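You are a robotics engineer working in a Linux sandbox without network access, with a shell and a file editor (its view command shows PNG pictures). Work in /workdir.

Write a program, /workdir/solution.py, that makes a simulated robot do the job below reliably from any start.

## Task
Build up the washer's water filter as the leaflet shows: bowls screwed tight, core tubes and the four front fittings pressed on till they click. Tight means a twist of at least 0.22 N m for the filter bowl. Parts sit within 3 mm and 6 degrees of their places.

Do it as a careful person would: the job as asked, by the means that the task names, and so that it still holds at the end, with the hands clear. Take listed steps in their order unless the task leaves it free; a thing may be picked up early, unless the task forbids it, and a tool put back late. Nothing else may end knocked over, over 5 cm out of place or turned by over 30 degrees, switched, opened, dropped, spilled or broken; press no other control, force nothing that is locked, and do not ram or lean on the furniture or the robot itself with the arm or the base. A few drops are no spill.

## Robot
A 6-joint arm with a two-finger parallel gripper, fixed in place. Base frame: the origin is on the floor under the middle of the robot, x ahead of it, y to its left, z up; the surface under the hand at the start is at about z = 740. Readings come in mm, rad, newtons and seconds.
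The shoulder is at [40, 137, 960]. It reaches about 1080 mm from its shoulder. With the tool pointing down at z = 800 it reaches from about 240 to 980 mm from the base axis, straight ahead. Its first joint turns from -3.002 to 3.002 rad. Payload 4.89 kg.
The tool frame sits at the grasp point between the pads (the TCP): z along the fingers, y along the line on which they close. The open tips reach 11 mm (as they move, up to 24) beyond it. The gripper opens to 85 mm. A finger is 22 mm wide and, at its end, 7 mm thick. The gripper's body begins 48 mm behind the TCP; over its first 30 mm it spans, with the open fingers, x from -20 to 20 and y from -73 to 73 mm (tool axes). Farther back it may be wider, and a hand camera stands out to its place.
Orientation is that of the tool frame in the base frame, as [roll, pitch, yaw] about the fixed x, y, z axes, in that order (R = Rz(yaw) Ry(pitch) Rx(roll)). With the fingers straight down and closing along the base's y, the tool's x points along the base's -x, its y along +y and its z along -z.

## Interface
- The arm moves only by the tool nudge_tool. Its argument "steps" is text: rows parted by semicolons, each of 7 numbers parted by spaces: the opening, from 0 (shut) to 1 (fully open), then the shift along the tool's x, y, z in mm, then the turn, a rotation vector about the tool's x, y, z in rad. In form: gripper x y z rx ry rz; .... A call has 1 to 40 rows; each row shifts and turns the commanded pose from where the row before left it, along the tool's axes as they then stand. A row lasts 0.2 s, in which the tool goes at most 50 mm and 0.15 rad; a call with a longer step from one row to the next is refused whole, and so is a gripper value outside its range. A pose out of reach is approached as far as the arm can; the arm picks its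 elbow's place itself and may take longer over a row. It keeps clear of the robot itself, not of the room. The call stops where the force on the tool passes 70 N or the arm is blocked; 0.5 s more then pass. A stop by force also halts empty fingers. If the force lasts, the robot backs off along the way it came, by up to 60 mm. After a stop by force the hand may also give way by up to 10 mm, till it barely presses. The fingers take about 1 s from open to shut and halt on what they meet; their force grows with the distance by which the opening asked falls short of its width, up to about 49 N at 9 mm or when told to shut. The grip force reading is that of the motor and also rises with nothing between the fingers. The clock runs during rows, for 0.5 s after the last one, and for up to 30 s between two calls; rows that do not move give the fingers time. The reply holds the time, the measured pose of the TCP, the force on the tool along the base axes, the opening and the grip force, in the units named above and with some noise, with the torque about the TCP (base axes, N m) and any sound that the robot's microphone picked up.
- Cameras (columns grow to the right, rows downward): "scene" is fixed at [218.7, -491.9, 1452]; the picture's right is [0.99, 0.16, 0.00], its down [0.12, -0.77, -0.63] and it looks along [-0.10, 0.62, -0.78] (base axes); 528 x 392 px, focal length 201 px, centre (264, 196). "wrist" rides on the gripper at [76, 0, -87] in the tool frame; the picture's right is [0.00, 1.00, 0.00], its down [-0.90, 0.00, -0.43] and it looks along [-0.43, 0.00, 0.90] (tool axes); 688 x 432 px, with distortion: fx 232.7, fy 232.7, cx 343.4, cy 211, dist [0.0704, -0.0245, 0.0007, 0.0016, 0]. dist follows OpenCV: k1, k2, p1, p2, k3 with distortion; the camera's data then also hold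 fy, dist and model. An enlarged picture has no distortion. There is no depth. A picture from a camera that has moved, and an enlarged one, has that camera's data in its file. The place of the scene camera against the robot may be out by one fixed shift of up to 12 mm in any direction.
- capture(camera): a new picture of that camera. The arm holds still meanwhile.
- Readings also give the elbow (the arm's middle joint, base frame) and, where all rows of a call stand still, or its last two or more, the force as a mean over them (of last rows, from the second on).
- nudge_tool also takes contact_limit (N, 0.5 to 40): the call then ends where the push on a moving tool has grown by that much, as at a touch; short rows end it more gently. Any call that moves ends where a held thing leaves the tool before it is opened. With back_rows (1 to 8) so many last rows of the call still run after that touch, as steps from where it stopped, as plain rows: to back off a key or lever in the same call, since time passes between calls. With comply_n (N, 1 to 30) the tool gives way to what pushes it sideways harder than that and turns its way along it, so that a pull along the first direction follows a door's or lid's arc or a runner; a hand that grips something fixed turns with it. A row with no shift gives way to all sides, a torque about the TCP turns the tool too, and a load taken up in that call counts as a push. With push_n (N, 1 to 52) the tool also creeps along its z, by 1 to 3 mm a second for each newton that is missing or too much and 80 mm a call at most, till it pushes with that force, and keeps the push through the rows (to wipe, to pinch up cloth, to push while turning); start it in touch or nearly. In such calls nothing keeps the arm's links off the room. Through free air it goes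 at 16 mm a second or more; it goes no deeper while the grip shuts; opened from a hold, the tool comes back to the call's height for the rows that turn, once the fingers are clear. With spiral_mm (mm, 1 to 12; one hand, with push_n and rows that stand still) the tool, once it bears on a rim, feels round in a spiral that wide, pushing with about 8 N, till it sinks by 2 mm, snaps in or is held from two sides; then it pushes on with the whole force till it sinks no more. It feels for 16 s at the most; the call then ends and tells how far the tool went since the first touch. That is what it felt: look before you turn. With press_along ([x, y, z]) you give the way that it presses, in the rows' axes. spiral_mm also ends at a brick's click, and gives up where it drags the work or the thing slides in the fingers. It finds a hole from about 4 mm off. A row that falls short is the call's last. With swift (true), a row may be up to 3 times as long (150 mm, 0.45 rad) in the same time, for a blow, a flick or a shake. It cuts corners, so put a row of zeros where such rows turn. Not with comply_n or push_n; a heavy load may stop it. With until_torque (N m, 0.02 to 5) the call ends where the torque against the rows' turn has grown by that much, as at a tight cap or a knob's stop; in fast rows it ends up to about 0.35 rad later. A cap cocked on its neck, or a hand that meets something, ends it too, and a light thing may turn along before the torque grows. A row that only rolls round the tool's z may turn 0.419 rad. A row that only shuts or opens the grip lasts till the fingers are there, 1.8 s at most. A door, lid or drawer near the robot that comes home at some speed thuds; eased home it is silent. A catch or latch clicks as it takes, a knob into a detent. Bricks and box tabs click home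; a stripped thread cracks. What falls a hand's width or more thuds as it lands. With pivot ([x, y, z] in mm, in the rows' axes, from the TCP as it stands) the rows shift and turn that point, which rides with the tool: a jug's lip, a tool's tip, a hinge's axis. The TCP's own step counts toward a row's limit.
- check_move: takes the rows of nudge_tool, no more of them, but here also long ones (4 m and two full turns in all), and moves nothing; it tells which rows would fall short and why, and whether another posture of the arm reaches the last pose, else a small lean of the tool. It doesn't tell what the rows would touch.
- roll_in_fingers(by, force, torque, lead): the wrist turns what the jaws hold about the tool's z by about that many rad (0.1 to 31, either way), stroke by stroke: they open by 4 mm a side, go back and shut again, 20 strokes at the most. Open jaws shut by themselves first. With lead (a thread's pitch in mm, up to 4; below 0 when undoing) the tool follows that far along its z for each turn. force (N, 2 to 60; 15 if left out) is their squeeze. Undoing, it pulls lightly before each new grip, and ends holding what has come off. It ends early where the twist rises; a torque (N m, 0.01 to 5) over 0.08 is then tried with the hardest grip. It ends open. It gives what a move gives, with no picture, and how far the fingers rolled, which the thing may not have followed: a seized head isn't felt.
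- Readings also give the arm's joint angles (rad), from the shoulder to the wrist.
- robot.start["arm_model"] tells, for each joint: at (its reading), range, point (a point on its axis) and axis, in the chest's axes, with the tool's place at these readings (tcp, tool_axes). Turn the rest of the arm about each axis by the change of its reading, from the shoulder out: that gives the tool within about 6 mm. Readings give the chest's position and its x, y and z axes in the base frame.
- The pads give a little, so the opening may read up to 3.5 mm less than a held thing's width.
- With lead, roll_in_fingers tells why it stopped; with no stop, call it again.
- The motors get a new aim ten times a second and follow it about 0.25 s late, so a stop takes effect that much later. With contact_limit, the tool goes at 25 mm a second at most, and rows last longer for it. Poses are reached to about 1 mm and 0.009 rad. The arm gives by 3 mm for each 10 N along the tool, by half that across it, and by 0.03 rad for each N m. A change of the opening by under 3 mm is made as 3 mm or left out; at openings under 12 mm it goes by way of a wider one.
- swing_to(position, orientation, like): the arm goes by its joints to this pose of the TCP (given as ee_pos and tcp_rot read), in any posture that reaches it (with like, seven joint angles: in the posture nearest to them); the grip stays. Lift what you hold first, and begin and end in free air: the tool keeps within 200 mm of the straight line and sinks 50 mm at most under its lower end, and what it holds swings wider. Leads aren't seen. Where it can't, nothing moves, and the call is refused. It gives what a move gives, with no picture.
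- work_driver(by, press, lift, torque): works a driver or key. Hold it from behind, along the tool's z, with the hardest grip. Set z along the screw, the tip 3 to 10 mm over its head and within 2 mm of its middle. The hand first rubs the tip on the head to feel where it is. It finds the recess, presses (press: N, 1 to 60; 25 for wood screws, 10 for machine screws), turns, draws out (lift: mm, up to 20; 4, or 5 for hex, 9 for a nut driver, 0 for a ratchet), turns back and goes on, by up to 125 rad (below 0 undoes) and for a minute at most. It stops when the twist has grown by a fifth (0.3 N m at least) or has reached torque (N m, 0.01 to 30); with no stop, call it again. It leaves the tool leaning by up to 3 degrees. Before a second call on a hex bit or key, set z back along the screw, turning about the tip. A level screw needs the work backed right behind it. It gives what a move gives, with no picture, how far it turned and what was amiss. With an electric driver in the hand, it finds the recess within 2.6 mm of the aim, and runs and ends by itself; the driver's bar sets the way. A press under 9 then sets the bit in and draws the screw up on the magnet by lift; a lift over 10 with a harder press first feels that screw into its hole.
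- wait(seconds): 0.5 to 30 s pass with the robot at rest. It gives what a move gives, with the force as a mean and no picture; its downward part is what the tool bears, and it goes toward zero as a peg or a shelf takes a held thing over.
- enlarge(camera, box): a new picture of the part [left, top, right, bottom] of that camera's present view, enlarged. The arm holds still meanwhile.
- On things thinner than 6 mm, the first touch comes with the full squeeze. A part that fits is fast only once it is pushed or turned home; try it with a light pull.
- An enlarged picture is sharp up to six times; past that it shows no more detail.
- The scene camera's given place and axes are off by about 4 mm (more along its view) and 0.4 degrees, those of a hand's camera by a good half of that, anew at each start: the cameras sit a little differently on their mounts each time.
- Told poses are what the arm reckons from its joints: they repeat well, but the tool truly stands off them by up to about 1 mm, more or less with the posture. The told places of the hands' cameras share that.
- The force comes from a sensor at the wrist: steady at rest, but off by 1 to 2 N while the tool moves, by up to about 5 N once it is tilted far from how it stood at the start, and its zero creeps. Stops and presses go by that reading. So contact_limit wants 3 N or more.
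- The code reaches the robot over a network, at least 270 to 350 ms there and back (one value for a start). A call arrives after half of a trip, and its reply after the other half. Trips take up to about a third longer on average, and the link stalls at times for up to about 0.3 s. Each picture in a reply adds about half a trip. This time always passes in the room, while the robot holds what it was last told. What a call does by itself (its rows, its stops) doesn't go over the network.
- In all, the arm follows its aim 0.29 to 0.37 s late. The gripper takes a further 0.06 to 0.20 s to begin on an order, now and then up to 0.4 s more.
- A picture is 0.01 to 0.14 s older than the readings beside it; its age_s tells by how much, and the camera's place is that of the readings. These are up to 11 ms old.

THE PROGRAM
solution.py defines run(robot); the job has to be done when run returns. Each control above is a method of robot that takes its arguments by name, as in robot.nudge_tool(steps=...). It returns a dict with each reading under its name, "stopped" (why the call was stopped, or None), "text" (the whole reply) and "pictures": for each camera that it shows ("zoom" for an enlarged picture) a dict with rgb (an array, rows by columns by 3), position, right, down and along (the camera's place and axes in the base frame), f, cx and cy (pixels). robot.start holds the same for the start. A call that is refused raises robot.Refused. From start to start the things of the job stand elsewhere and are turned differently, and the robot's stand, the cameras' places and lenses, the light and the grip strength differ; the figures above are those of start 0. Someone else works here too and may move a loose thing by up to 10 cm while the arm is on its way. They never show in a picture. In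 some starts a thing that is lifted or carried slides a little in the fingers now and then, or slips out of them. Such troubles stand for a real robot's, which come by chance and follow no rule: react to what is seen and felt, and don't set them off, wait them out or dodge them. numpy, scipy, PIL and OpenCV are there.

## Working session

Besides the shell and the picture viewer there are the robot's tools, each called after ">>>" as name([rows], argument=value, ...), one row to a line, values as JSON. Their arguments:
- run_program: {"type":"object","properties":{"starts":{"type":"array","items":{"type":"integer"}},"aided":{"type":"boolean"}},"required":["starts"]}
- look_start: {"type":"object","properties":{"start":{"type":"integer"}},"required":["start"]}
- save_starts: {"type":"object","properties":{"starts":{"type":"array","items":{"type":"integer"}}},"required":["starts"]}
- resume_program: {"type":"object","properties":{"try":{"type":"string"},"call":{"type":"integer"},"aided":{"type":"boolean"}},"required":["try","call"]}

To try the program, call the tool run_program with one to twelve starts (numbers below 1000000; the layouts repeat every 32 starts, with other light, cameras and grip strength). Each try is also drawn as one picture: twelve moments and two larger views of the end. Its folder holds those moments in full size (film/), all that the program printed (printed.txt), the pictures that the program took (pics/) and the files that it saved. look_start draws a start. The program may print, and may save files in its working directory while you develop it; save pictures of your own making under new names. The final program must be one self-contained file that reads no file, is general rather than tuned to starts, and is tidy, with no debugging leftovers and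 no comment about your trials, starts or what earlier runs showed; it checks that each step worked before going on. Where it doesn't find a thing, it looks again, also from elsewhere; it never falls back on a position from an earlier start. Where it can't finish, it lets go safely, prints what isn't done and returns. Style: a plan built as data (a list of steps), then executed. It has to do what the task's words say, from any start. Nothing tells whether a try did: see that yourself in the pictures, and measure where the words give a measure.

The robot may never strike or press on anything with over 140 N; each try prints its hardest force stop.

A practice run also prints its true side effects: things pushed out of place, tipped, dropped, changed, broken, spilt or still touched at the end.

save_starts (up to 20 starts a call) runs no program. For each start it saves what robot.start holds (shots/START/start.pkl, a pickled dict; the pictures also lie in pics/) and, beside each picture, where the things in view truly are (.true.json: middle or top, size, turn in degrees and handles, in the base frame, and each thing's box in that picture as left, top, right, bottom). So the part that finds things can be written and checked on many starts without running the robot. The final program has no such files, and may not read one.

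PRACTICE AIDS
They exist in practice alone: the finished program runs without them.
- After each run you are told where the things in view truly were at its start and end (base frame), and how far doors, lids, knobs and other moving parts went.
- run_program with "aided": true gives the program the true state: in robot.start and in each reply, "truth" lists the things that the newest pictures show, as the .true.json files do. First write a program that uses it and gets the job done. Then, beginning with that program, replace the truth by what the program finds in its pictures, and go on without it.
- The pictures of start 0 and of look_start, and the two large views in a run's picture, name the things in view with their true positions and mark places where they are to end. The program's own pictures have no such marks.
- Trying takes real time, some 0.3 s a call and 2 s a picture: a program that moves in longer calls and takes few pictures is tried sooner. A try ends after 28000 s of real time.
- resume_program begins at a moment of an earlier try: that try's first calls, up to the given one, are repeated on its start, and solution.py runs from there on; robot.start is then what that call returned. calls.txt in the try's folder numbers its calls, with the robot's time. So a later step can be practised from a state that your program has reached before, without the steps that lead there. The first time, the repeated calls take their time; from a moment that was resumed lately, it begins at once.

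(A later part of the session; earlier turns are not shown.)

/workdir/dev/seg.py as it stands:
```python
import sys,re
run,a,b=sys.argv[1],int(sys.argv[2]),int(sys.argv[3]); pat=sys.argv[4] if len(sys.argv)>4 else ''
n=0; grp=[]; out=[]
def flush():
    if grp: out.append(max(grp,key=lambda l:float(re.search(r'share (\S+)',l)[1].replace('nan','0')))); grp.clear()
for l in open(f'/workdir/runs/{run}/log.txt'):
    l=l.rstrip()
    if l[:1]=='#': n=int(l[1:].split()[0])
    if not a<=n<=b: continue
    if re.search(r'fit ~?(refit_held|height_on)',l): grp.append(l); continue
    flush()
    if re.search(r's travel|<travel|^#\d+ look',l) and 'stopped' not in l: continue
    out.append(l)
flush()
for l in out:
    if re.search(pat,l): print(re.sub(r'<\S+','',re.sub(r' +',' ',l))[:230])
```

>>> run_program(starts=[0,1,4,5,19,21], aided=true)

```text
start 0: the program ran to its end; ended at 1765 s after 794 calls; force stops 0; side effects: none; picture: runs/025_start0/film.png
truly, at the start (base frame, mm): filter head middle [626.0, 263.0, 763.0], turned 34.0 degrees; seal ring middle [339.0, 481.0, 755.0], turned -45.0 degrees; sediment cartridge middle [615.0, 516.0, 780.0], turned -45.0 degrees; cartridge cap middle [442.0, 583.0, 752.0], turned -45.0 degrees; seal ring middle [399.0, 421.0, 755.0], turned -45.0 degrees; carbon cartridge middle [495.0, 636.0, 780.0], turned -45.0 degrees; cartridge cap middle [502.0, 523.0, 752.0], turned -45.0 degrees; seal ring middle [459.0, 361.0, 755.0], turned -45.0 degrees; resin cartridge middle [555.0, 576.0, 780.0], turned -45.0 degrees; cartridge cap middle [562.0, 463.0, 752.0], turned -45.0 degrees; core tube middle [392.0, 534.0, 784.0], turned -45.0 degrees; filter bowl middle [916.0, 194.0, 793.0], turned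 -45.0 degrees; core tube middle [452.0, 474.0, 784.0], turned -45.0 degrees; filter bowl middle [976.0, 134.0, 793.0], turned -45.0 degrees; core tube middle [513.0, 414.0, 784.0], turned -45.0 degrees; filter bowl middle [1036.0, 74.0, 793.0], turned -45.0 degrees
truly, at the end (base frame, mm): filter head middle [628.0, 255.0, 763.0], turned 29.0 degrees; sediment cartridge middle [540.0, 237.0, 805.0], turned -49.0 degrees; cartridge cap middle [688.0, 321.0, 847.0], turned -49.0 degrees; seal ring middle [687.0, 321.0, 772.0], turned 178.0 degrees; carbon cartridge middle [614.0, 279.0, 805.0], turned -49.0 degrees; cartridge cap middle [614.0, 279.0, 847.0], turned -49.0 degrees; resin cartridge middle [688.0, 321.0, 805.0], turned -49.0 degrees; cartridge cap middle [540.0, 237.0, 847.0], turned -49.0 degrees; filter bowl middle [540.0, 238.0, 822.0], turned -56.0 degrees; filter bowl middle [614.0, 279.0, 822.0], turned -69.0 degrees; filter bowl middle [688.0, 321.0, 822.0], turned -73.0 degrees; inlet hose tail middle [562.0, 168.0, 796.0], turned -47.0 degrees; outlet hose tail middle [736.0, 267.0, 796.0], turned -45.0 degrees; pressure gauge middle [619.0, 201.0, 790.0], turned -3.0 degrees; shut-off wheel middle [678.0, 234.0, 789.0], turned -45.0 degrees; filter leaflet middle [867.0, 457.0, 873.0], turned -45.0 degrees
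#83 seal ring at -85 mm along the head: not home yet
#90 seal ring at -85 mm along the head: the part slipped out of the fingers
#135 seal ring at -85 mm along the head: the part slipped out of the fingers
#201 seal ring at +0 mm along the head: the neck was not felt
#301 seal ring at +85 mm along the head: not home yet
#794 the filter is built up

start 1: the program ran to its end; ended at 1947 s after 931 calls; force stops 0; side effects: none; picture: runs/025_start1/film.png
truly, at the start (base frame, mm): filter head middle [683.0, 328.0, 763.0], turned 68.0 degrees; seal ring middle [374.0, 587.0, 755.0], turned -45.0 degrees; sediment cartridge middle [651.0, 622.0, 780.0], turned -45.0 degrees; cartridge cap middle [477.0, 689.0, 752.0], turned -45.0 degrees; seal ring middle [435.0, 527.0, 755.0], turned -45.0 degrees; carbon cartridge middle [530.0, 742.0, 780.0], turned -45.0 degrees; cartridge cap middle [537.0, 629.0, 752.0], turned -45.0 degrees; seal ring middle [495.0, 467.0, 755.0], turned -45.0 degrees; resin cartridge middle [590.0, 682.0, 780.0], turned -45.0 degrees; cartridge cap middle [598.0, 569.0, 752.0], turned -45.0 degrees; core tube middle [428.0, 640.0, 784.0], turned -45.0 degrees; filter bowl middle [951.0, 301.0, 793.0], turned -45.0 degrees; core tube middle [488.0, 580.0, 784.0], turned -45.0 degrees; filter bowl middle [1011.0, 240.0, 793.0], turned -45.0 degrees; core tube middle [548.0, 520.0, 784.0], turned -45.0 degrees; filter bowl middle [1071.0, 180.0, 793.0], turned -45.0 degrees
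truly, at the end (base frame, mm): filter head middle [683.0, 328.0, 763.0], turned 68.0 degrees; seal ring middle [688.0, 416.0, 781.0], turned 75.0 degrees; sediment cartridge middle [651.0, 622.0, 780.0], turned -45.0 degrees; cartridge cap middle [477.0, 689.0, 752.0], turned -45.0 degrees; seal ring middle [657.0, 337.0, 772.0], turned -126.0 degrees; carbon cartridge middle [530.0, 742.0, 780.0], turned -45.0 degrees; cartridge cap middle [537.0, 629.0, 752.0], turned -45.0 degrees; seal ring middle [625.0, 260.0, 772.0], turned -113.0 degrees; resin cartridge middle [590.0, 682.0, 780.0], turned -45.0 degrees; cartridge cap middle [598.0, 569.0, 752.0], turned -45.0 degrees; core tube middle [428.0, 640.0, 784.0], turned -45.0 degrees; filter bowl middle [951.0, 301.0, 793.0], turned -45.0 degrees; core tube middle [488.0, 580.0, 784.0], turned -45.0 degrees; filter bowl middle [1011.0, 240.0, 793.0], turned -45.0 degrees; core tube middle [548.0, 520.0, 784.0], turned -45.0 degrees; filter bowl middle [1071.0, 180.0, 793.0], turned -45.0 degrees
#126 seal ring at +85 mm along the head: the seal ring sits askew in the fingers
#187 seal ring at +85 mm along the head: the part slipped out of the fingers
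#335 seal ring at +85 mm along the head: no seal ring was found
#484 seal ring at +85 mm along the head: no seal ring was found
#633 seal ring at +85 mm along the head: no seal ring was found
#782 seal ring at +85 mm along the head: no seal ring was found
#928 seal ring at +85 mm along the head: no seal ring was found
#931 not done: seal ring at +85 mm along the head; core tube at -85 mm along the head; core tube at +0 mm along the head; core tube at

start 4: the program ran to its end; ended at 1127 s after 591 calls; force stops 0; side effects: none; picture: runs/025_start4/film.png
truly, at the start (base frame, mm): filter head middle [711.0, 161.0, 763.0], turned 46.0 degrees; seal ring middle [410.0, 410.0, 755.0], turned -45.0 degrees; sediment cartridge middle [686.0, 446.0, 780.0], turned -45.0 degrees; cartridge cap middle [512.0, 513.0, 752.0], turned -45.0 degrees; seal ring middle [470.0, 350.0, 755.0], turned -45.0 degrees; carbon cartridge middle [565.0, 566.0, 780.0], turned -45.0 degrees; cartridge cap middle [573.0, 453.0, 752.0], turned -45.0 degrees; seal ring middle [530.0, 290.0, 755.0], turned -45.0 degrees; resin cartridge middle [626.0, 506.0, 780.0], turned -45.0 degrees; cartridge cap middle [633.0, 393.0, 752.0], turned -45.0 degrees; core tube middle [463.0, 463.0, 784.0], turned -45.0 degrees; filter bowl middle [986.0, 124.0, 793.0], turned -45.0 degrees; core tube middle [523.0, 403.0, 784.0], turned -45.0 degrees; filter bowl middle [1046.0, 64.0, 793.0], turned -45.0 degrees; core tube middle [583.0, 343.0, 784.0], turned -45.0 degrees; filter bowl middle [1107.0, 4.0, 793.0], turned -45.0 degrees
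truly, at the end (base frame, mm): filter head middle [711.0, 161.0, 763.0], turned 46.0 degrees; seal ring middle [632.0, 120.0, 772.0], turned 49.0 degrees; sediment cartridge middle [632.0, 120.0, 805.0], turned -45.0 degrees; cartridge cap middle [522.0, 430.0, 752.0], turned -40.0 degrees; seal ring middle [691.0, 181.0, 772.0], turned 42.0 degrees; carbon cartridge middle [691.0, 180.0, 805.0], turned -45.0 degrees; cartridge cap middle [573.0, 453.0, 752.0], turned -45.0 degrees; seal ring middle [750.0, 241.0, 772.0], turned 48.0 degrees; resin cartridge middle [750.0, 241.0, 805.0], turned -45.0 degrees; cartridge cap middle [633.0, 393.0, 752.0], turned -45.0 degrees; core tube middle [632.0, 120.0, 810.0], turned -45.0 degrees; filter bowl middle [986.0, 124.0, 793.0], turned -45.0 degrees; core tube middle [691.0, 181.0, 810.0], turned -45.0 degrees; filter bowl middle [1046.0, 64.0, 793.0], turned -45.0 degrees; core tube middle [750.0, 242.0, 810.0], turned -45.0 degrees; filter bowl middle [1107.0, 4.0, 793.0], turned -45.0 degrees
#301 cartridge cap at -85 mm along the head: the cartridge cap is not where it was
#349 cartridge cap at -85 mm along the head: the fingers met something beside the cartridge cap
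#398 cartridge cap at -85 mm along the head: the fingers met something beside the cartridge cap
#446 cartridge cap at -85 mm along the head: the fingers met something beside the cartridge cap
#493 cartridge cap at -85 mm along the head: the fingers met something beside the cartridge cap
#539 cartridge cap at -85 mm along the head: the fingers met something beside the cartridge cap
#588 cartridge cap at -85 mm along the head: the fingers met something beside the cartridge cap
#591 not done: cartridge cap at -85 mm along the head; cartridge cap at +0 mm along the head; cartridge cap at +85 mm along the head; f

start 5: the program ran to its end; ended at 1421 s after 632 calls; force stops 0; side effects: none; picture: runs/025_start5/film.png
truly, at the start (base frame, mm): filter head middle [722.0, 377.0, 763.0], turned -45.0 degrees; seal ring middle [374.0, 587.0, 755.0], turned -45.0 degrees; sediment cartridge middle [651.0, 622.0, 780.0], turned -45.0 degrees; cartridge cap middle [477.0, 689.0, 752.0], turned -45.0 degrees; seal ring middle [435.0, 527.0, 755.0], turned -45.0 degrees; carbon cartridge middle [530.0, 742.0, 780.0], turned -45.0 degrees; cartridge cap middle [537.0, 629.0, 752.0], turned -45.0 degrees; seal ring middle [495.0, 467.0, 755.0], turned -45.0 degrees; resin cartridge middle [590.0, 682.0, 780.0], turned -45.0 degrees; cartridge cap middle [598.0, 569.0, 752.0], turned -45.0 degrees; core tube middle [428.0, 640.0, 784.0], turned -45.0 degrees; filter bowl middle [951.0, 301.0, 793.0], turned -45.0 degrees; core tube middle [488.0, 580.0, 784.0], turned -45.0 degrees; filter bowl middle [1011.0, 240.0, 793.0], turned -45.0 degrees; core tube middle [548.0, 520.0, 784.0], turned -45.0 degrees; filter bowl middle [1071.0, 180.0, 793.0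], turned -45.0 degrees
truly, at the end (base frame, mm): filter head middle [723.0, 377.0, 763.0], turned -45.0 degrees; seal ring middle [802.0, 338.0, 772.0], turned -47.0 degrees; sediment cartridge middle [682.0, 457.0, 805.0], turned -81.0 degrees; cartridge cap middle [803.0, 338.0, 847.0], turned -41.0 degrees; seal ring middle [742.0, 397.0, 772.0], turned 121.0 degrees; carbon cartridge middle [743.0, 397.0, 805.0], turned -81.0 degrees; cartridge cap middle [742.0, 397.0, 847.0], turned -45.0 degrees; resin cartridge middle [802.0, 338.0, 805.0], turned -45.0 degrees; cartridge cap middle [682.0, 457.0, 847.0], turned -45.0 degrees; filter bowl middle [682.0, 457.0, 822.0], turned -57.0 degrees; filter bowl middle [742.0, 397.0, 822.0], turned -48.0 degrees; filter bowl middle [803.0, 337.0, 822.0], turned -66.0 degrees; inlet hose tail middle [621.0, 417.0, 796.0], turned -45.0 degrees; outlet hose tail middle [763.0, 276.0, 796.0], turned -54.0 degrees; pressure gauge middle [668.0, 370.0, 790.0], turned -56.0 degrees; shut-off wheel middle [716.0, 323.0, 789.0], turned -45.0 degrees
#632 the filter is built up

start 19: the program ran to its end; ended at 381 s after 215 calls; force stops 0; side effects: none; picture: runs/025_start19/film.png
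truly, at the start (base frame, mm): filter head middle [707.0, 215.0, 763.0], turned -120.0 degrees; seal ring middle [410.0, 481.0, 755.0], turned -45.0 degrees; sediment cartridge middle [686.0, 516.0, 780.0], turned -45.0 degrees; cartridge cap middle [513.0, 583.0, 752.0], turned -45.0 degrees; seal ring middle [470.0, 421.0, 755.0], turned -45.0 degrees; carbon cartridge middle [566.0, 636.0, 780.0], turned -45.0 degrees; cartridge cap middle [573.0, 523.0, 752.0], turned -45.0 degrees; seal ring middle [530.0, 361.0, 755.0], turned -45.0 degrees; resin cartridge middle [626.0, 576.0, 780.0], turned -45.0 degrees; cartridge cap middle [633.0, 463.0, 752.0], turned -45.0 degrees; core tube middle [463.0, 534.0, 784.0], turned -45.0 degrees; filter bowl middle [986.0, 194.0, 793.0], turned -45.0 degrees; core tube middle [523.0, 474.0, 784.0], turned -45.0 degrees; filter bowl middle [1047.0, 134.0, 793.0], turned -45.0 degrees; core tube middle [583.0, 414.0, 784.0], turned -45.0 degrees; filter bowl middle [1107.0, 74.0, 793.0], turned -45.0 degrees
truly, at the end (base frame, mm): filter head middle [707.0, 215.0, 763.0], turned -120.0 degrees; seal ring middle [688.0, 128.0, 781.0], turned -120.0 degrees; sediment cartridge middle [686.0, 516.0, 780.0], turned -45.0 degrees; cartridge cap middle [513.0, 583.0, 752.0], turned -45.0 degrees; seal ring middle [775.0, 274.0, 772.0], turned -116.0 degrees; carbon cartridge middle [566.0, 636.0, 780.0], turned -45.0 degrees; cartridge cap middle [573.0, 523.0, 752.0], turned -45.0 degrees; seal ring middle [732.0, 202.0, 772.0], turned -124.0 degrees; resin cartridge middle [626.0, 576.0, 780.0], turned -45.0 degrees; cartridge cap middle [633.0, 463.0, 752.0], turned -45.0 degrees; core tube middle [463.0, 534.0,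 784.0], turned -45.0 degrees; filter bowl middle [986.0, 194.0, 793.0], turned -45.0 degrees; core tube middle [523.0, 474.0, 784.0], turned -45.0 degrees; filter bowl middle [1047.0, 134.0, 793.0], turned -45.0 degrees; core tube middle [583.0, 414.0, 784.0], turned -45.0 degrees; filter bowl middle [1107.0, 74.0, 793.0], turned -45.0 degrees
#140 seal ring at +85 mm along the head: not home yet
#153 seal ring at +85 mm along the head: not home yet
#165 seal ring at +85 mm along the head: not home yet
#177 seal ring at +85 mm along the head: not home yet
#189 seal ring at +85 mm along the head: not home yet
#201 seal ring at +85 mm along the head: not home yet
#213 seal ring at +85 mm along the head: not home yet
#215 not done: seal ring at +85 mm along the head; core tube at -85 mm along the head; core tube at +0 mm along the head; core tube at

start 21: the program ran to its end; ended at 1307 s after 591 calls; force stops 0; side effects: none; picture: runs/025_start21/film.png
truly, at the start (base frame, mm): filter head middle [596.0, 262.0, 763.0], turned -107.0 degrees; seal ring middle [304.0, 516.0, 755.0], turned -45.0 degrees; sediment cartridge middle [580.0, 552.0, 780.0], turned -45.0 degrees; cartridge cap middle [407.0, 619.0, 752.0], turned -45.0 degrees; seal ring middle [364.0, 456.0, 755.0], turned -45.0 degrees; carbon cartridge middle [460.0, 672.0, 780.0], turned -45.0 degrees; cartridge cap middle [467.0, 559.0, 752.0], turned -45.0 degrees; seal ring middle [424.0, 396.0, 755.0], turned -45.0 degrees; resin cartridge middle [520.0, 612.0, 780.0], turned -45.0 degrees; cartridge cap middle [527.0, 499.0, 752.0], turned -45.0 degrees; core tube middle [357.0, 569.0, 784.0], turned -45.0 degrees; filter bowl middle [880.0, 230.0, 793.0],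 turned -45.0 degrees; core tube middle [417.0, 509.0, 784.0], turned -45.0 degrees; filter bowl middle [940.0, 170.0, 793.0], turned -45.0 degrees; core tube middle [477.0, 449.0, 784.0], turned -45.0 degrees; filter bowl middle [1001.0, 110.0, 793.0], turned -45.0 degrees
truly, at the end (base frame, mm): filter head middle [593.0, 260.0, 763.0], turned -103.0 degrees; seal ring middle [601.0, 171.0, 772.0], turned -104.0 degrees; sediment cartridge middle [639.0, 336.0, 805.0], turned -42.0 degrees; cartridge cap middle [600.0, 170.0, 847.0], turned -41.0 degrees; seal ring middle [620.0, 254.0, 772.0], turned 64.0 degrees; carbon cartridge middle [620.0, 254.0, 805.0], turned -42.0 degrees; cartridge cap middle [620.0, 253.0, 847.0], turned -41.0 degrees; seal ring middle [639.0, 336.0, 772.0], turned 78.0 degrees; resin cartridge middle [600.0, 171.0, 805.0], turned -41.0 degrees; cartridge cap middle [640.0, 336.0, 847.0], turned -40.0 degrees; filter bowl middle [640.0, 336.0, 822.0], turned -49.0 degrees; filter bowl middle [620.0, 253.0, 822.0], turned -44.0 degrees; filter bowl middle [601.0, 170.0, 822.0], turned -38.0 degrees; inlet hose tail middle [574.0, 367.0, 796.0], turned -45.0 degrees; outlet hose tail middle [528.0, 172.0, 796.0], turned -45.0 degrees; pressure gauge middle [559.0, 303.0, 790.0], turned 37.0 degrees
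#591 the filter is built up
```

```bash
cd /workdir; python dev/seg.py 025_start0 58 92; echo; python dev/seg.py 025_start0 124 136;  echo; python dev/seg.py 025_start0 186 202; echo; python dev/seg.py 025_start19 124 153; echo; python dev/seg.py 025_start1 114 127;  python dev/seg.py 025_start1 176 188
```

```text
 fit refit_loose seal ring [459.37 360.41 753.01] moved [-0.03 1.04 0. ] lean 0.0 share 0.91 col 1.00 true-est [-0.37 0.59 -0.01] tilt 0
#59 128s take [476.9, 343.7, 791.0] F [-0.3, 0.0, -1.1] o 18.3
#60 130s lower [477.2, 343.9, 776.7] F [0.1, 0.2, -0.5] o 18.3
 fit refit_loose seal ring [459.5 360.65 753.01] moved [0.13 0.24 0. ] lean 0.0 share 0.86 col 1.00 true-est [-0.5 0.35 -0.01] tilt 0
#62 133s grip [477.2, 343.9, 776.6] F [0.1, 0.0, -0.3] o 8.6
#63 134s take [476.6, 343.5, 801.7] F [-0.2, -0.4, -1.1] o 8.6
 fit ~refit_held seal ring [540.7 238.07 816.4 ] moved [ 0.19 0.06 -1.91] lean 0.4 share 0.67 col 1.00 true-est [ 0.3 -1.07 1.6 ] tilt 1
 head [625.9 261.84] 33.68 [] [0.94]
#68 148s line_up [520.0, 225.0, 814.8] F [-0.4, 0.5, -0.5] o 8.6
#69 150s line_up [520.0, 223.7, 814.8] F [-0.2, 0.0, -0.9] o 8.6
#70 152s lower [519.7, 223.3, 809.6] F [0.2, 0.4, -0.7] o 8.6 stopped in row 9: TOUCH
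#71 154s grip [519.7, 223.3, 809.6] F [0.2, 0.5, -0.5] o 17.2
#72 155s mount [519.4, 223.0, 821.7] F [0.0, -0.2, -1.0] o 17.2
#75 163s lower [541.0, 239.3, 806.3] F [1.7, 0.5, -0.7] o 47.2 stopped in row 15: TOUCH
#76 164s lower [541.4, 239.1, 805.9] F [1.4, -0.1, -0.3] o 47.2 stopped in row 3: TOUCH
#77 166s lower [541.4, 239.2, 805.2] F [1.4, 0.1, -0.3] o 47.2 stopped in row 4: TOUCH
#78 167s press [541.1, 239.1, 805.0] F [0.8, 0.3, 4.4] o 47.6
#79 168s press [541.0, 238.9, 804.1] F [-0.6, 2.1, 6.3] o 47.6
#80 170s press_from_above [540.8, 238.6, 831.9] F [-0.4, -0.1, -1.2] o 47.2
 head [625.85 261.88] 33.71 [] [0.88]
 fit ~height_on_head seal ring [539.6 238. 783.21] moved [-0.01 0. -2.79] lean 0.0 share 0.55 col 1.00 true-est [ 0.4 1. -14.21] tilt 14
!!! seal ring at -85 mm along the head: not home yet
#85 180s lower [540.9, 238.5, 804.0] F [-0.1, -0.2, -0.8] o 47.2 stopped in row 18: TOUCH
#86 182s lower [540.3, 238.7, 795.0] F [-0.4, 0.2, 0.4] o 47.2 stopped in row 7: TOUCH
#87 184s press [540.4, 238.8, 794.9] F [-1.1, 0.4, 4.9] o 47.2
#88 185s press [540.5, 238.9, 794.8] F [-2.5, 0.1, 10.2] o 47.6
#89 187s press [539.6, 238.1, 795.5] F [-7.5, -2.3, 18.5] o 42.9
#90 189s press_from_above [540.4, 238.6, 810.6] F [0.1, 0.2, -0.9] o 46.8 stopped in row 4: the held thing left the tool; the commanded pose is now the measured one
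!!! seal ring at -85 mm along the head: the part slipped out of the fingers
#91 191s make_safe [540.0, 238.7, 830.8] F [-0.2, -0.2, -1.1] o 46.8

 found 18 of 18 [('carbon c', 495.0, 635.0, 745.0), ('core tub', 513.0, 412.0, 745.0), ('seal rin', 400.0, 419.0, 753.0), ('shut-off', 851.0, 109.0, 745.0), ('cartridg', 562.0, 462.0, 746.0), ('cartridg', 502.0, 522.0, 746.0), ('s
#130 278s lower [539.9, 239.0, 795.0] F [0.0, -0.1, 0.0] o 46.8 stopped in row 20: TOUCH
#131 279s press [540.0, 239.1, 794.9] F [-0.9, 0.1, 3.9] o 47.2
#132 281s press [540.1, 239.2, 794.8] F [-2.1, -0.1, 9.3] o 47.2
#133 282s press [539.9, 239.1, 794.7] F [-0.8, -0.2, 14.0] o 47.6
#134 284s press [540.3, 239.3, 794.7] F [-3.3, 0.3, 19.4] o 48.0
#135 285s press_from_above [539.0, 238.9, 810.8] F [0.1, 0.0, -1.0] o 44.5 stopped in row 4: the held thing left the tool; the commanded pose is now the measured one
!!! seal ring at -85 mm along the head: the part slipped out of the fingers
#136 287s make_safe [538.8, 238.8, 831.2] F [-0.1, 0.0, -1.0] o 47.2

 fit refit_loose seal ring [399.39 419.51 753.01] moved [-0.18 -0.06 0.01] lean 0.0 share 0.91 col 1.00 true-est [-0.39 1.49 -0.01] tilt 0
#187 397s take [379.6, 407.3, 871.3] F [-0.5, -0.8, -1.0] o 18.3
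#188 401s take [418.3, 407.2, 790.8] F [0.0, -0.2, -0.5] o 18.3
 fit refit_loose seal ring [399.1 420.44 753.01] moved [-0.29 0.93 0. ] lean 0.0 share 0.91 col 1.00 true-est [-0.1 0.56 -0.01] tilt 0
#190 403s take [418.2, 407.3, 790.8] F [0.0, -0.3, -0.7] o 18.3
#191 405s lower [418.3, 407.4, 776.4] F [-0.3, -0.6, -0.4] o 18.3
 fit refit_loose seal ring [399.03 420.62 753.01] moved [-0.07 0.18 0. ] lean 0.0 share 0.88 col 1.00 true-est [-0.03 0.38 -0.01] tilt 0
#193 408s grip [418.2, 407.3, 776.4] F [-0.4, -0.4, -0.2] o 8.2
#194 409s take [418.1, 407.1, 801.2] F [0.2, -0.2, -1.3] o 8.2
 fit ~refit_held seal ring [610.34 284.91 813.19] moved [0.04 0.01 0.66] lean 0.3 share 0.53 col 1.00 true-est [ 0.66 -0.91 3.81] tilt 1
 head [625.95 261.96] 33.68 [] [0.93]
#200 424s line_up [591.2, 270.0, 817.8] F [-0.3, -0.5, -0.2] o 8.2
#201 427s lower [591.6, 270.5, 809.5] F [-0.7, -0.6, 2.9] o 8.2
!!! seal ring at +0 mm along the head: the neck was not felt
#202 429s make_safe [591.4, 270.4, 827.6] F [-0.1, -0.3, -0.7] o 8.2

 head [707.11 214.4 ] 239.49 [] [0.96]
#125 241s line_up [700.6, 147.9, 813.2] F [0.2, -0.2, 0.0] o 8.5
#126 242s line_up [700.6, 146.6, 813.1] F [0.4, 0.2, 0.3] o 8.5
#127 244s lower [700.1, 146.9, 810.4] F [-0.1, 0.3, 0.8] o 8.5 stopped in row 6: TOUCH
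#128 246s grip [700.1, 146.9, 810.4] F [-0.1, 0.3, 0.4] o 16.3
#129 247s mount [700.3, 146.9, 822.4] F [-0.1, 0.0, -0.6] o 16.3
#132 254s lower [688.9, 128.1, 810.2] F [-0.2, 0.4, 0.5] o 46.2 stopped in row 13: TOUCH
#133 255s lower [689.2, 128.5, 809.2] F [1.2, 0.6, 0.9] o 46.2 stopped in row 4: TOUCH
#134 257s lower [689.4, 128.5, 808.8] F [1.1, 0.4, 0.6] o 46.2 stopped in row 3: TOUCH
#135 258s press [689.1, 128.4, 808.4] F [-0.4, 2.7, 4.0] o 46.2
#136 260s press [689.4, 128.5, 808.1] F [-0.2, 0.8, 6.7] o 46.2
#137 261s press_from_above [688.8, 128.1, 834.9] F [0.0, -0.1, 0.0] o 46.2
 head [707.1 215.31] 239.50 [] [0.96]
 fit ~height_on_head seal ring [688.09 127.86 777.64] moved [-0. 0. -0.36] lean 0.0 share 0.40 col 0.54 true-est [-0.09 -0.86 -8.64] tilt 18
!!! seal ring at +85 mm along the head: not home yet
#142 269s lower [689.1, 129.5, 808.1] F [0.5, 0.3, 0.3] o 46.2 stopped in row 14: TOUCH
#143 271s lower [689.1, 129.5, 808.1] F [0.8, 0.6, 0.8] o 46.2 stopped in row 3: TOUCH
#144 272s lower [689.1, 129.4, 808.0] F [0.5, 1.3, 0.8] o 46.2 stopped in row 3: TOUCH
#145 274s press [689.1, 129.4, 807.9] F [-0.6, 0.5, 4.2] o 46.2
#146 275s press [689.2, 129.1, 807.5] F [-1.1, 2.8, 8.6] o 46.2
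#147 276s press [689.1, 129.4, 806.0] F [0.6, 1.9, 8.6] o 46.6
#148 278s press [689.1, 129.3, 805.8] F [-2.6, 3.2, 14.0] o 47.4
#149 279s press [689.1, 129.3, 805.7] F [-0.9, 0.6, 17.8] o 47.4
#150 281s press_from_above [687.9, 128.8, 828.2] F [-0.1, 0.5, -0.4] o 46.2
 head [706.96 215.25] 239.51 [] [0.96]
 fit ~height_on_head seal ring [687.96 127.78 786.43] moved [-0. -0.02 0.43] lean 0.0 share 0.55 col 0.54 true-est [ 0.04 0.22 -16.43] tilt 16
!!! seal ring at +85 mm along the head: not home yet

 fit refit_loose seal ring [374.72 587.15 753. ] moved [-0.5 -0. 0. ] lean 0.0 share 0.94 col 1.00 true-est [-0.72 -0.15 -0. ] tilt 0
#117 253s take [368.9, 565.1, 871.0] F [-0.7, 0.0, 0.2] o 18.6
#118 258s take [358.3, 606.5, 789.3] F [-0.1, -1.2, 0.5] o 18.6
 fit refit_loose seal ring [374.74 587.6 753.01] moved [0.02 0.45 0.01] lean 0.0 share 0.91 col 1.00 true-est [-0.74 -0.6 -0.01] tilt 0
#120 260s take [358.5, 606.3, 789.0] F [-0.3, -0.8, 0.1] o 18.6
#121 262s lower [358.7, 606.3, 775.4] F [-0.4, -0.5, 0.3] o 18.6
 fit refit_loose seal ring [374.84 587.03 753.02] moved [ 0.09 -0.57 0.01] lean 0.0 share 0.90 col 1.00 true-est [-0.84 -0.03 -0.02] tilt 0
#123 264s grip [358.7, 606.3, 775.4] F [-0.2, -0.4, 0.1] o 8.0
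#124 266s take [358.7, 606.3, 799.8] F [0.1, -0.7, 0.0] o 8.0
 fit ~refit_held seal ring [689.19 418.04 821.21] moved [-0.01 0.03 3.62] lean 0.3 share 0.36 col 1.00
!!! seal ring at +85 mm along the head: the seal ring sits askew in the fingers
#127 274s make_safe [678.1, 396.6, 860.0] F [-0.2, -0.5, -0.6] o 8.0
 fit refit_loose seal ring [551.21 364.77 740.01] moved [-0.46 0.07 0. ] lean 0.0 share 0.82 col 1.00 true-est [-0.21 -0.77 -0.01] tilt 0
#177 382s take [542.9, 342.7, 777.1] F [-0.1, -0.1, -0.1] o 18.6
#178 384s lower [543.2, 342.7, 764.3] F [-0.4, 0.5, 0.7] o 18.6 stopped in row 5: TOUCH
#179 385s take [543.1, 342.9, 765.4] F [-0.8, -0.2, 0.3] o 18.6
 fit refit_loose seal ring [550.96 365.1 740.01] moved [-0.25 0.33 0. ] lean 0.0 share 0.76 col 1.00 true-est [ 0.04 -1.1 -0.01] tilt 0
#181 388s grip [543.2, 342.9, 765.7] F [-0.7, 0.0, 0.7] o 8.0
#182 389s take [542.8, 342.5, 790.0] F [-0.2, -0.3, -0.5] o 8.0
 fit ~refit_held seal ring [689.97 417.26 817.36] moved [ 0.11 0.15 -0.61] lean 0.1 share 0.78 col 1.00 true-est [ 0.03 -1.26 0.64] tilt 1
 head [683.44 328.03] 68.07 [] [0.92]
#186 396s line_up [681.4, 394.3, 816.4] F [-0.2, 0.1, 0.4] o 8.0
#187 398s lower [681.3, 394.7, 810.8] F [-0.2, 0.0, 0.3] o 0.0 stopped in row 7: the held thing left the tool; the commanded pose is now the measured one
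!!! seal ring at +85 mm along the head: the part slipped out of the fingers
#188 400s make_safe [681.1, 394.7, 830.7] F [-0.1, -0.2, -0.2] o 0.0
```

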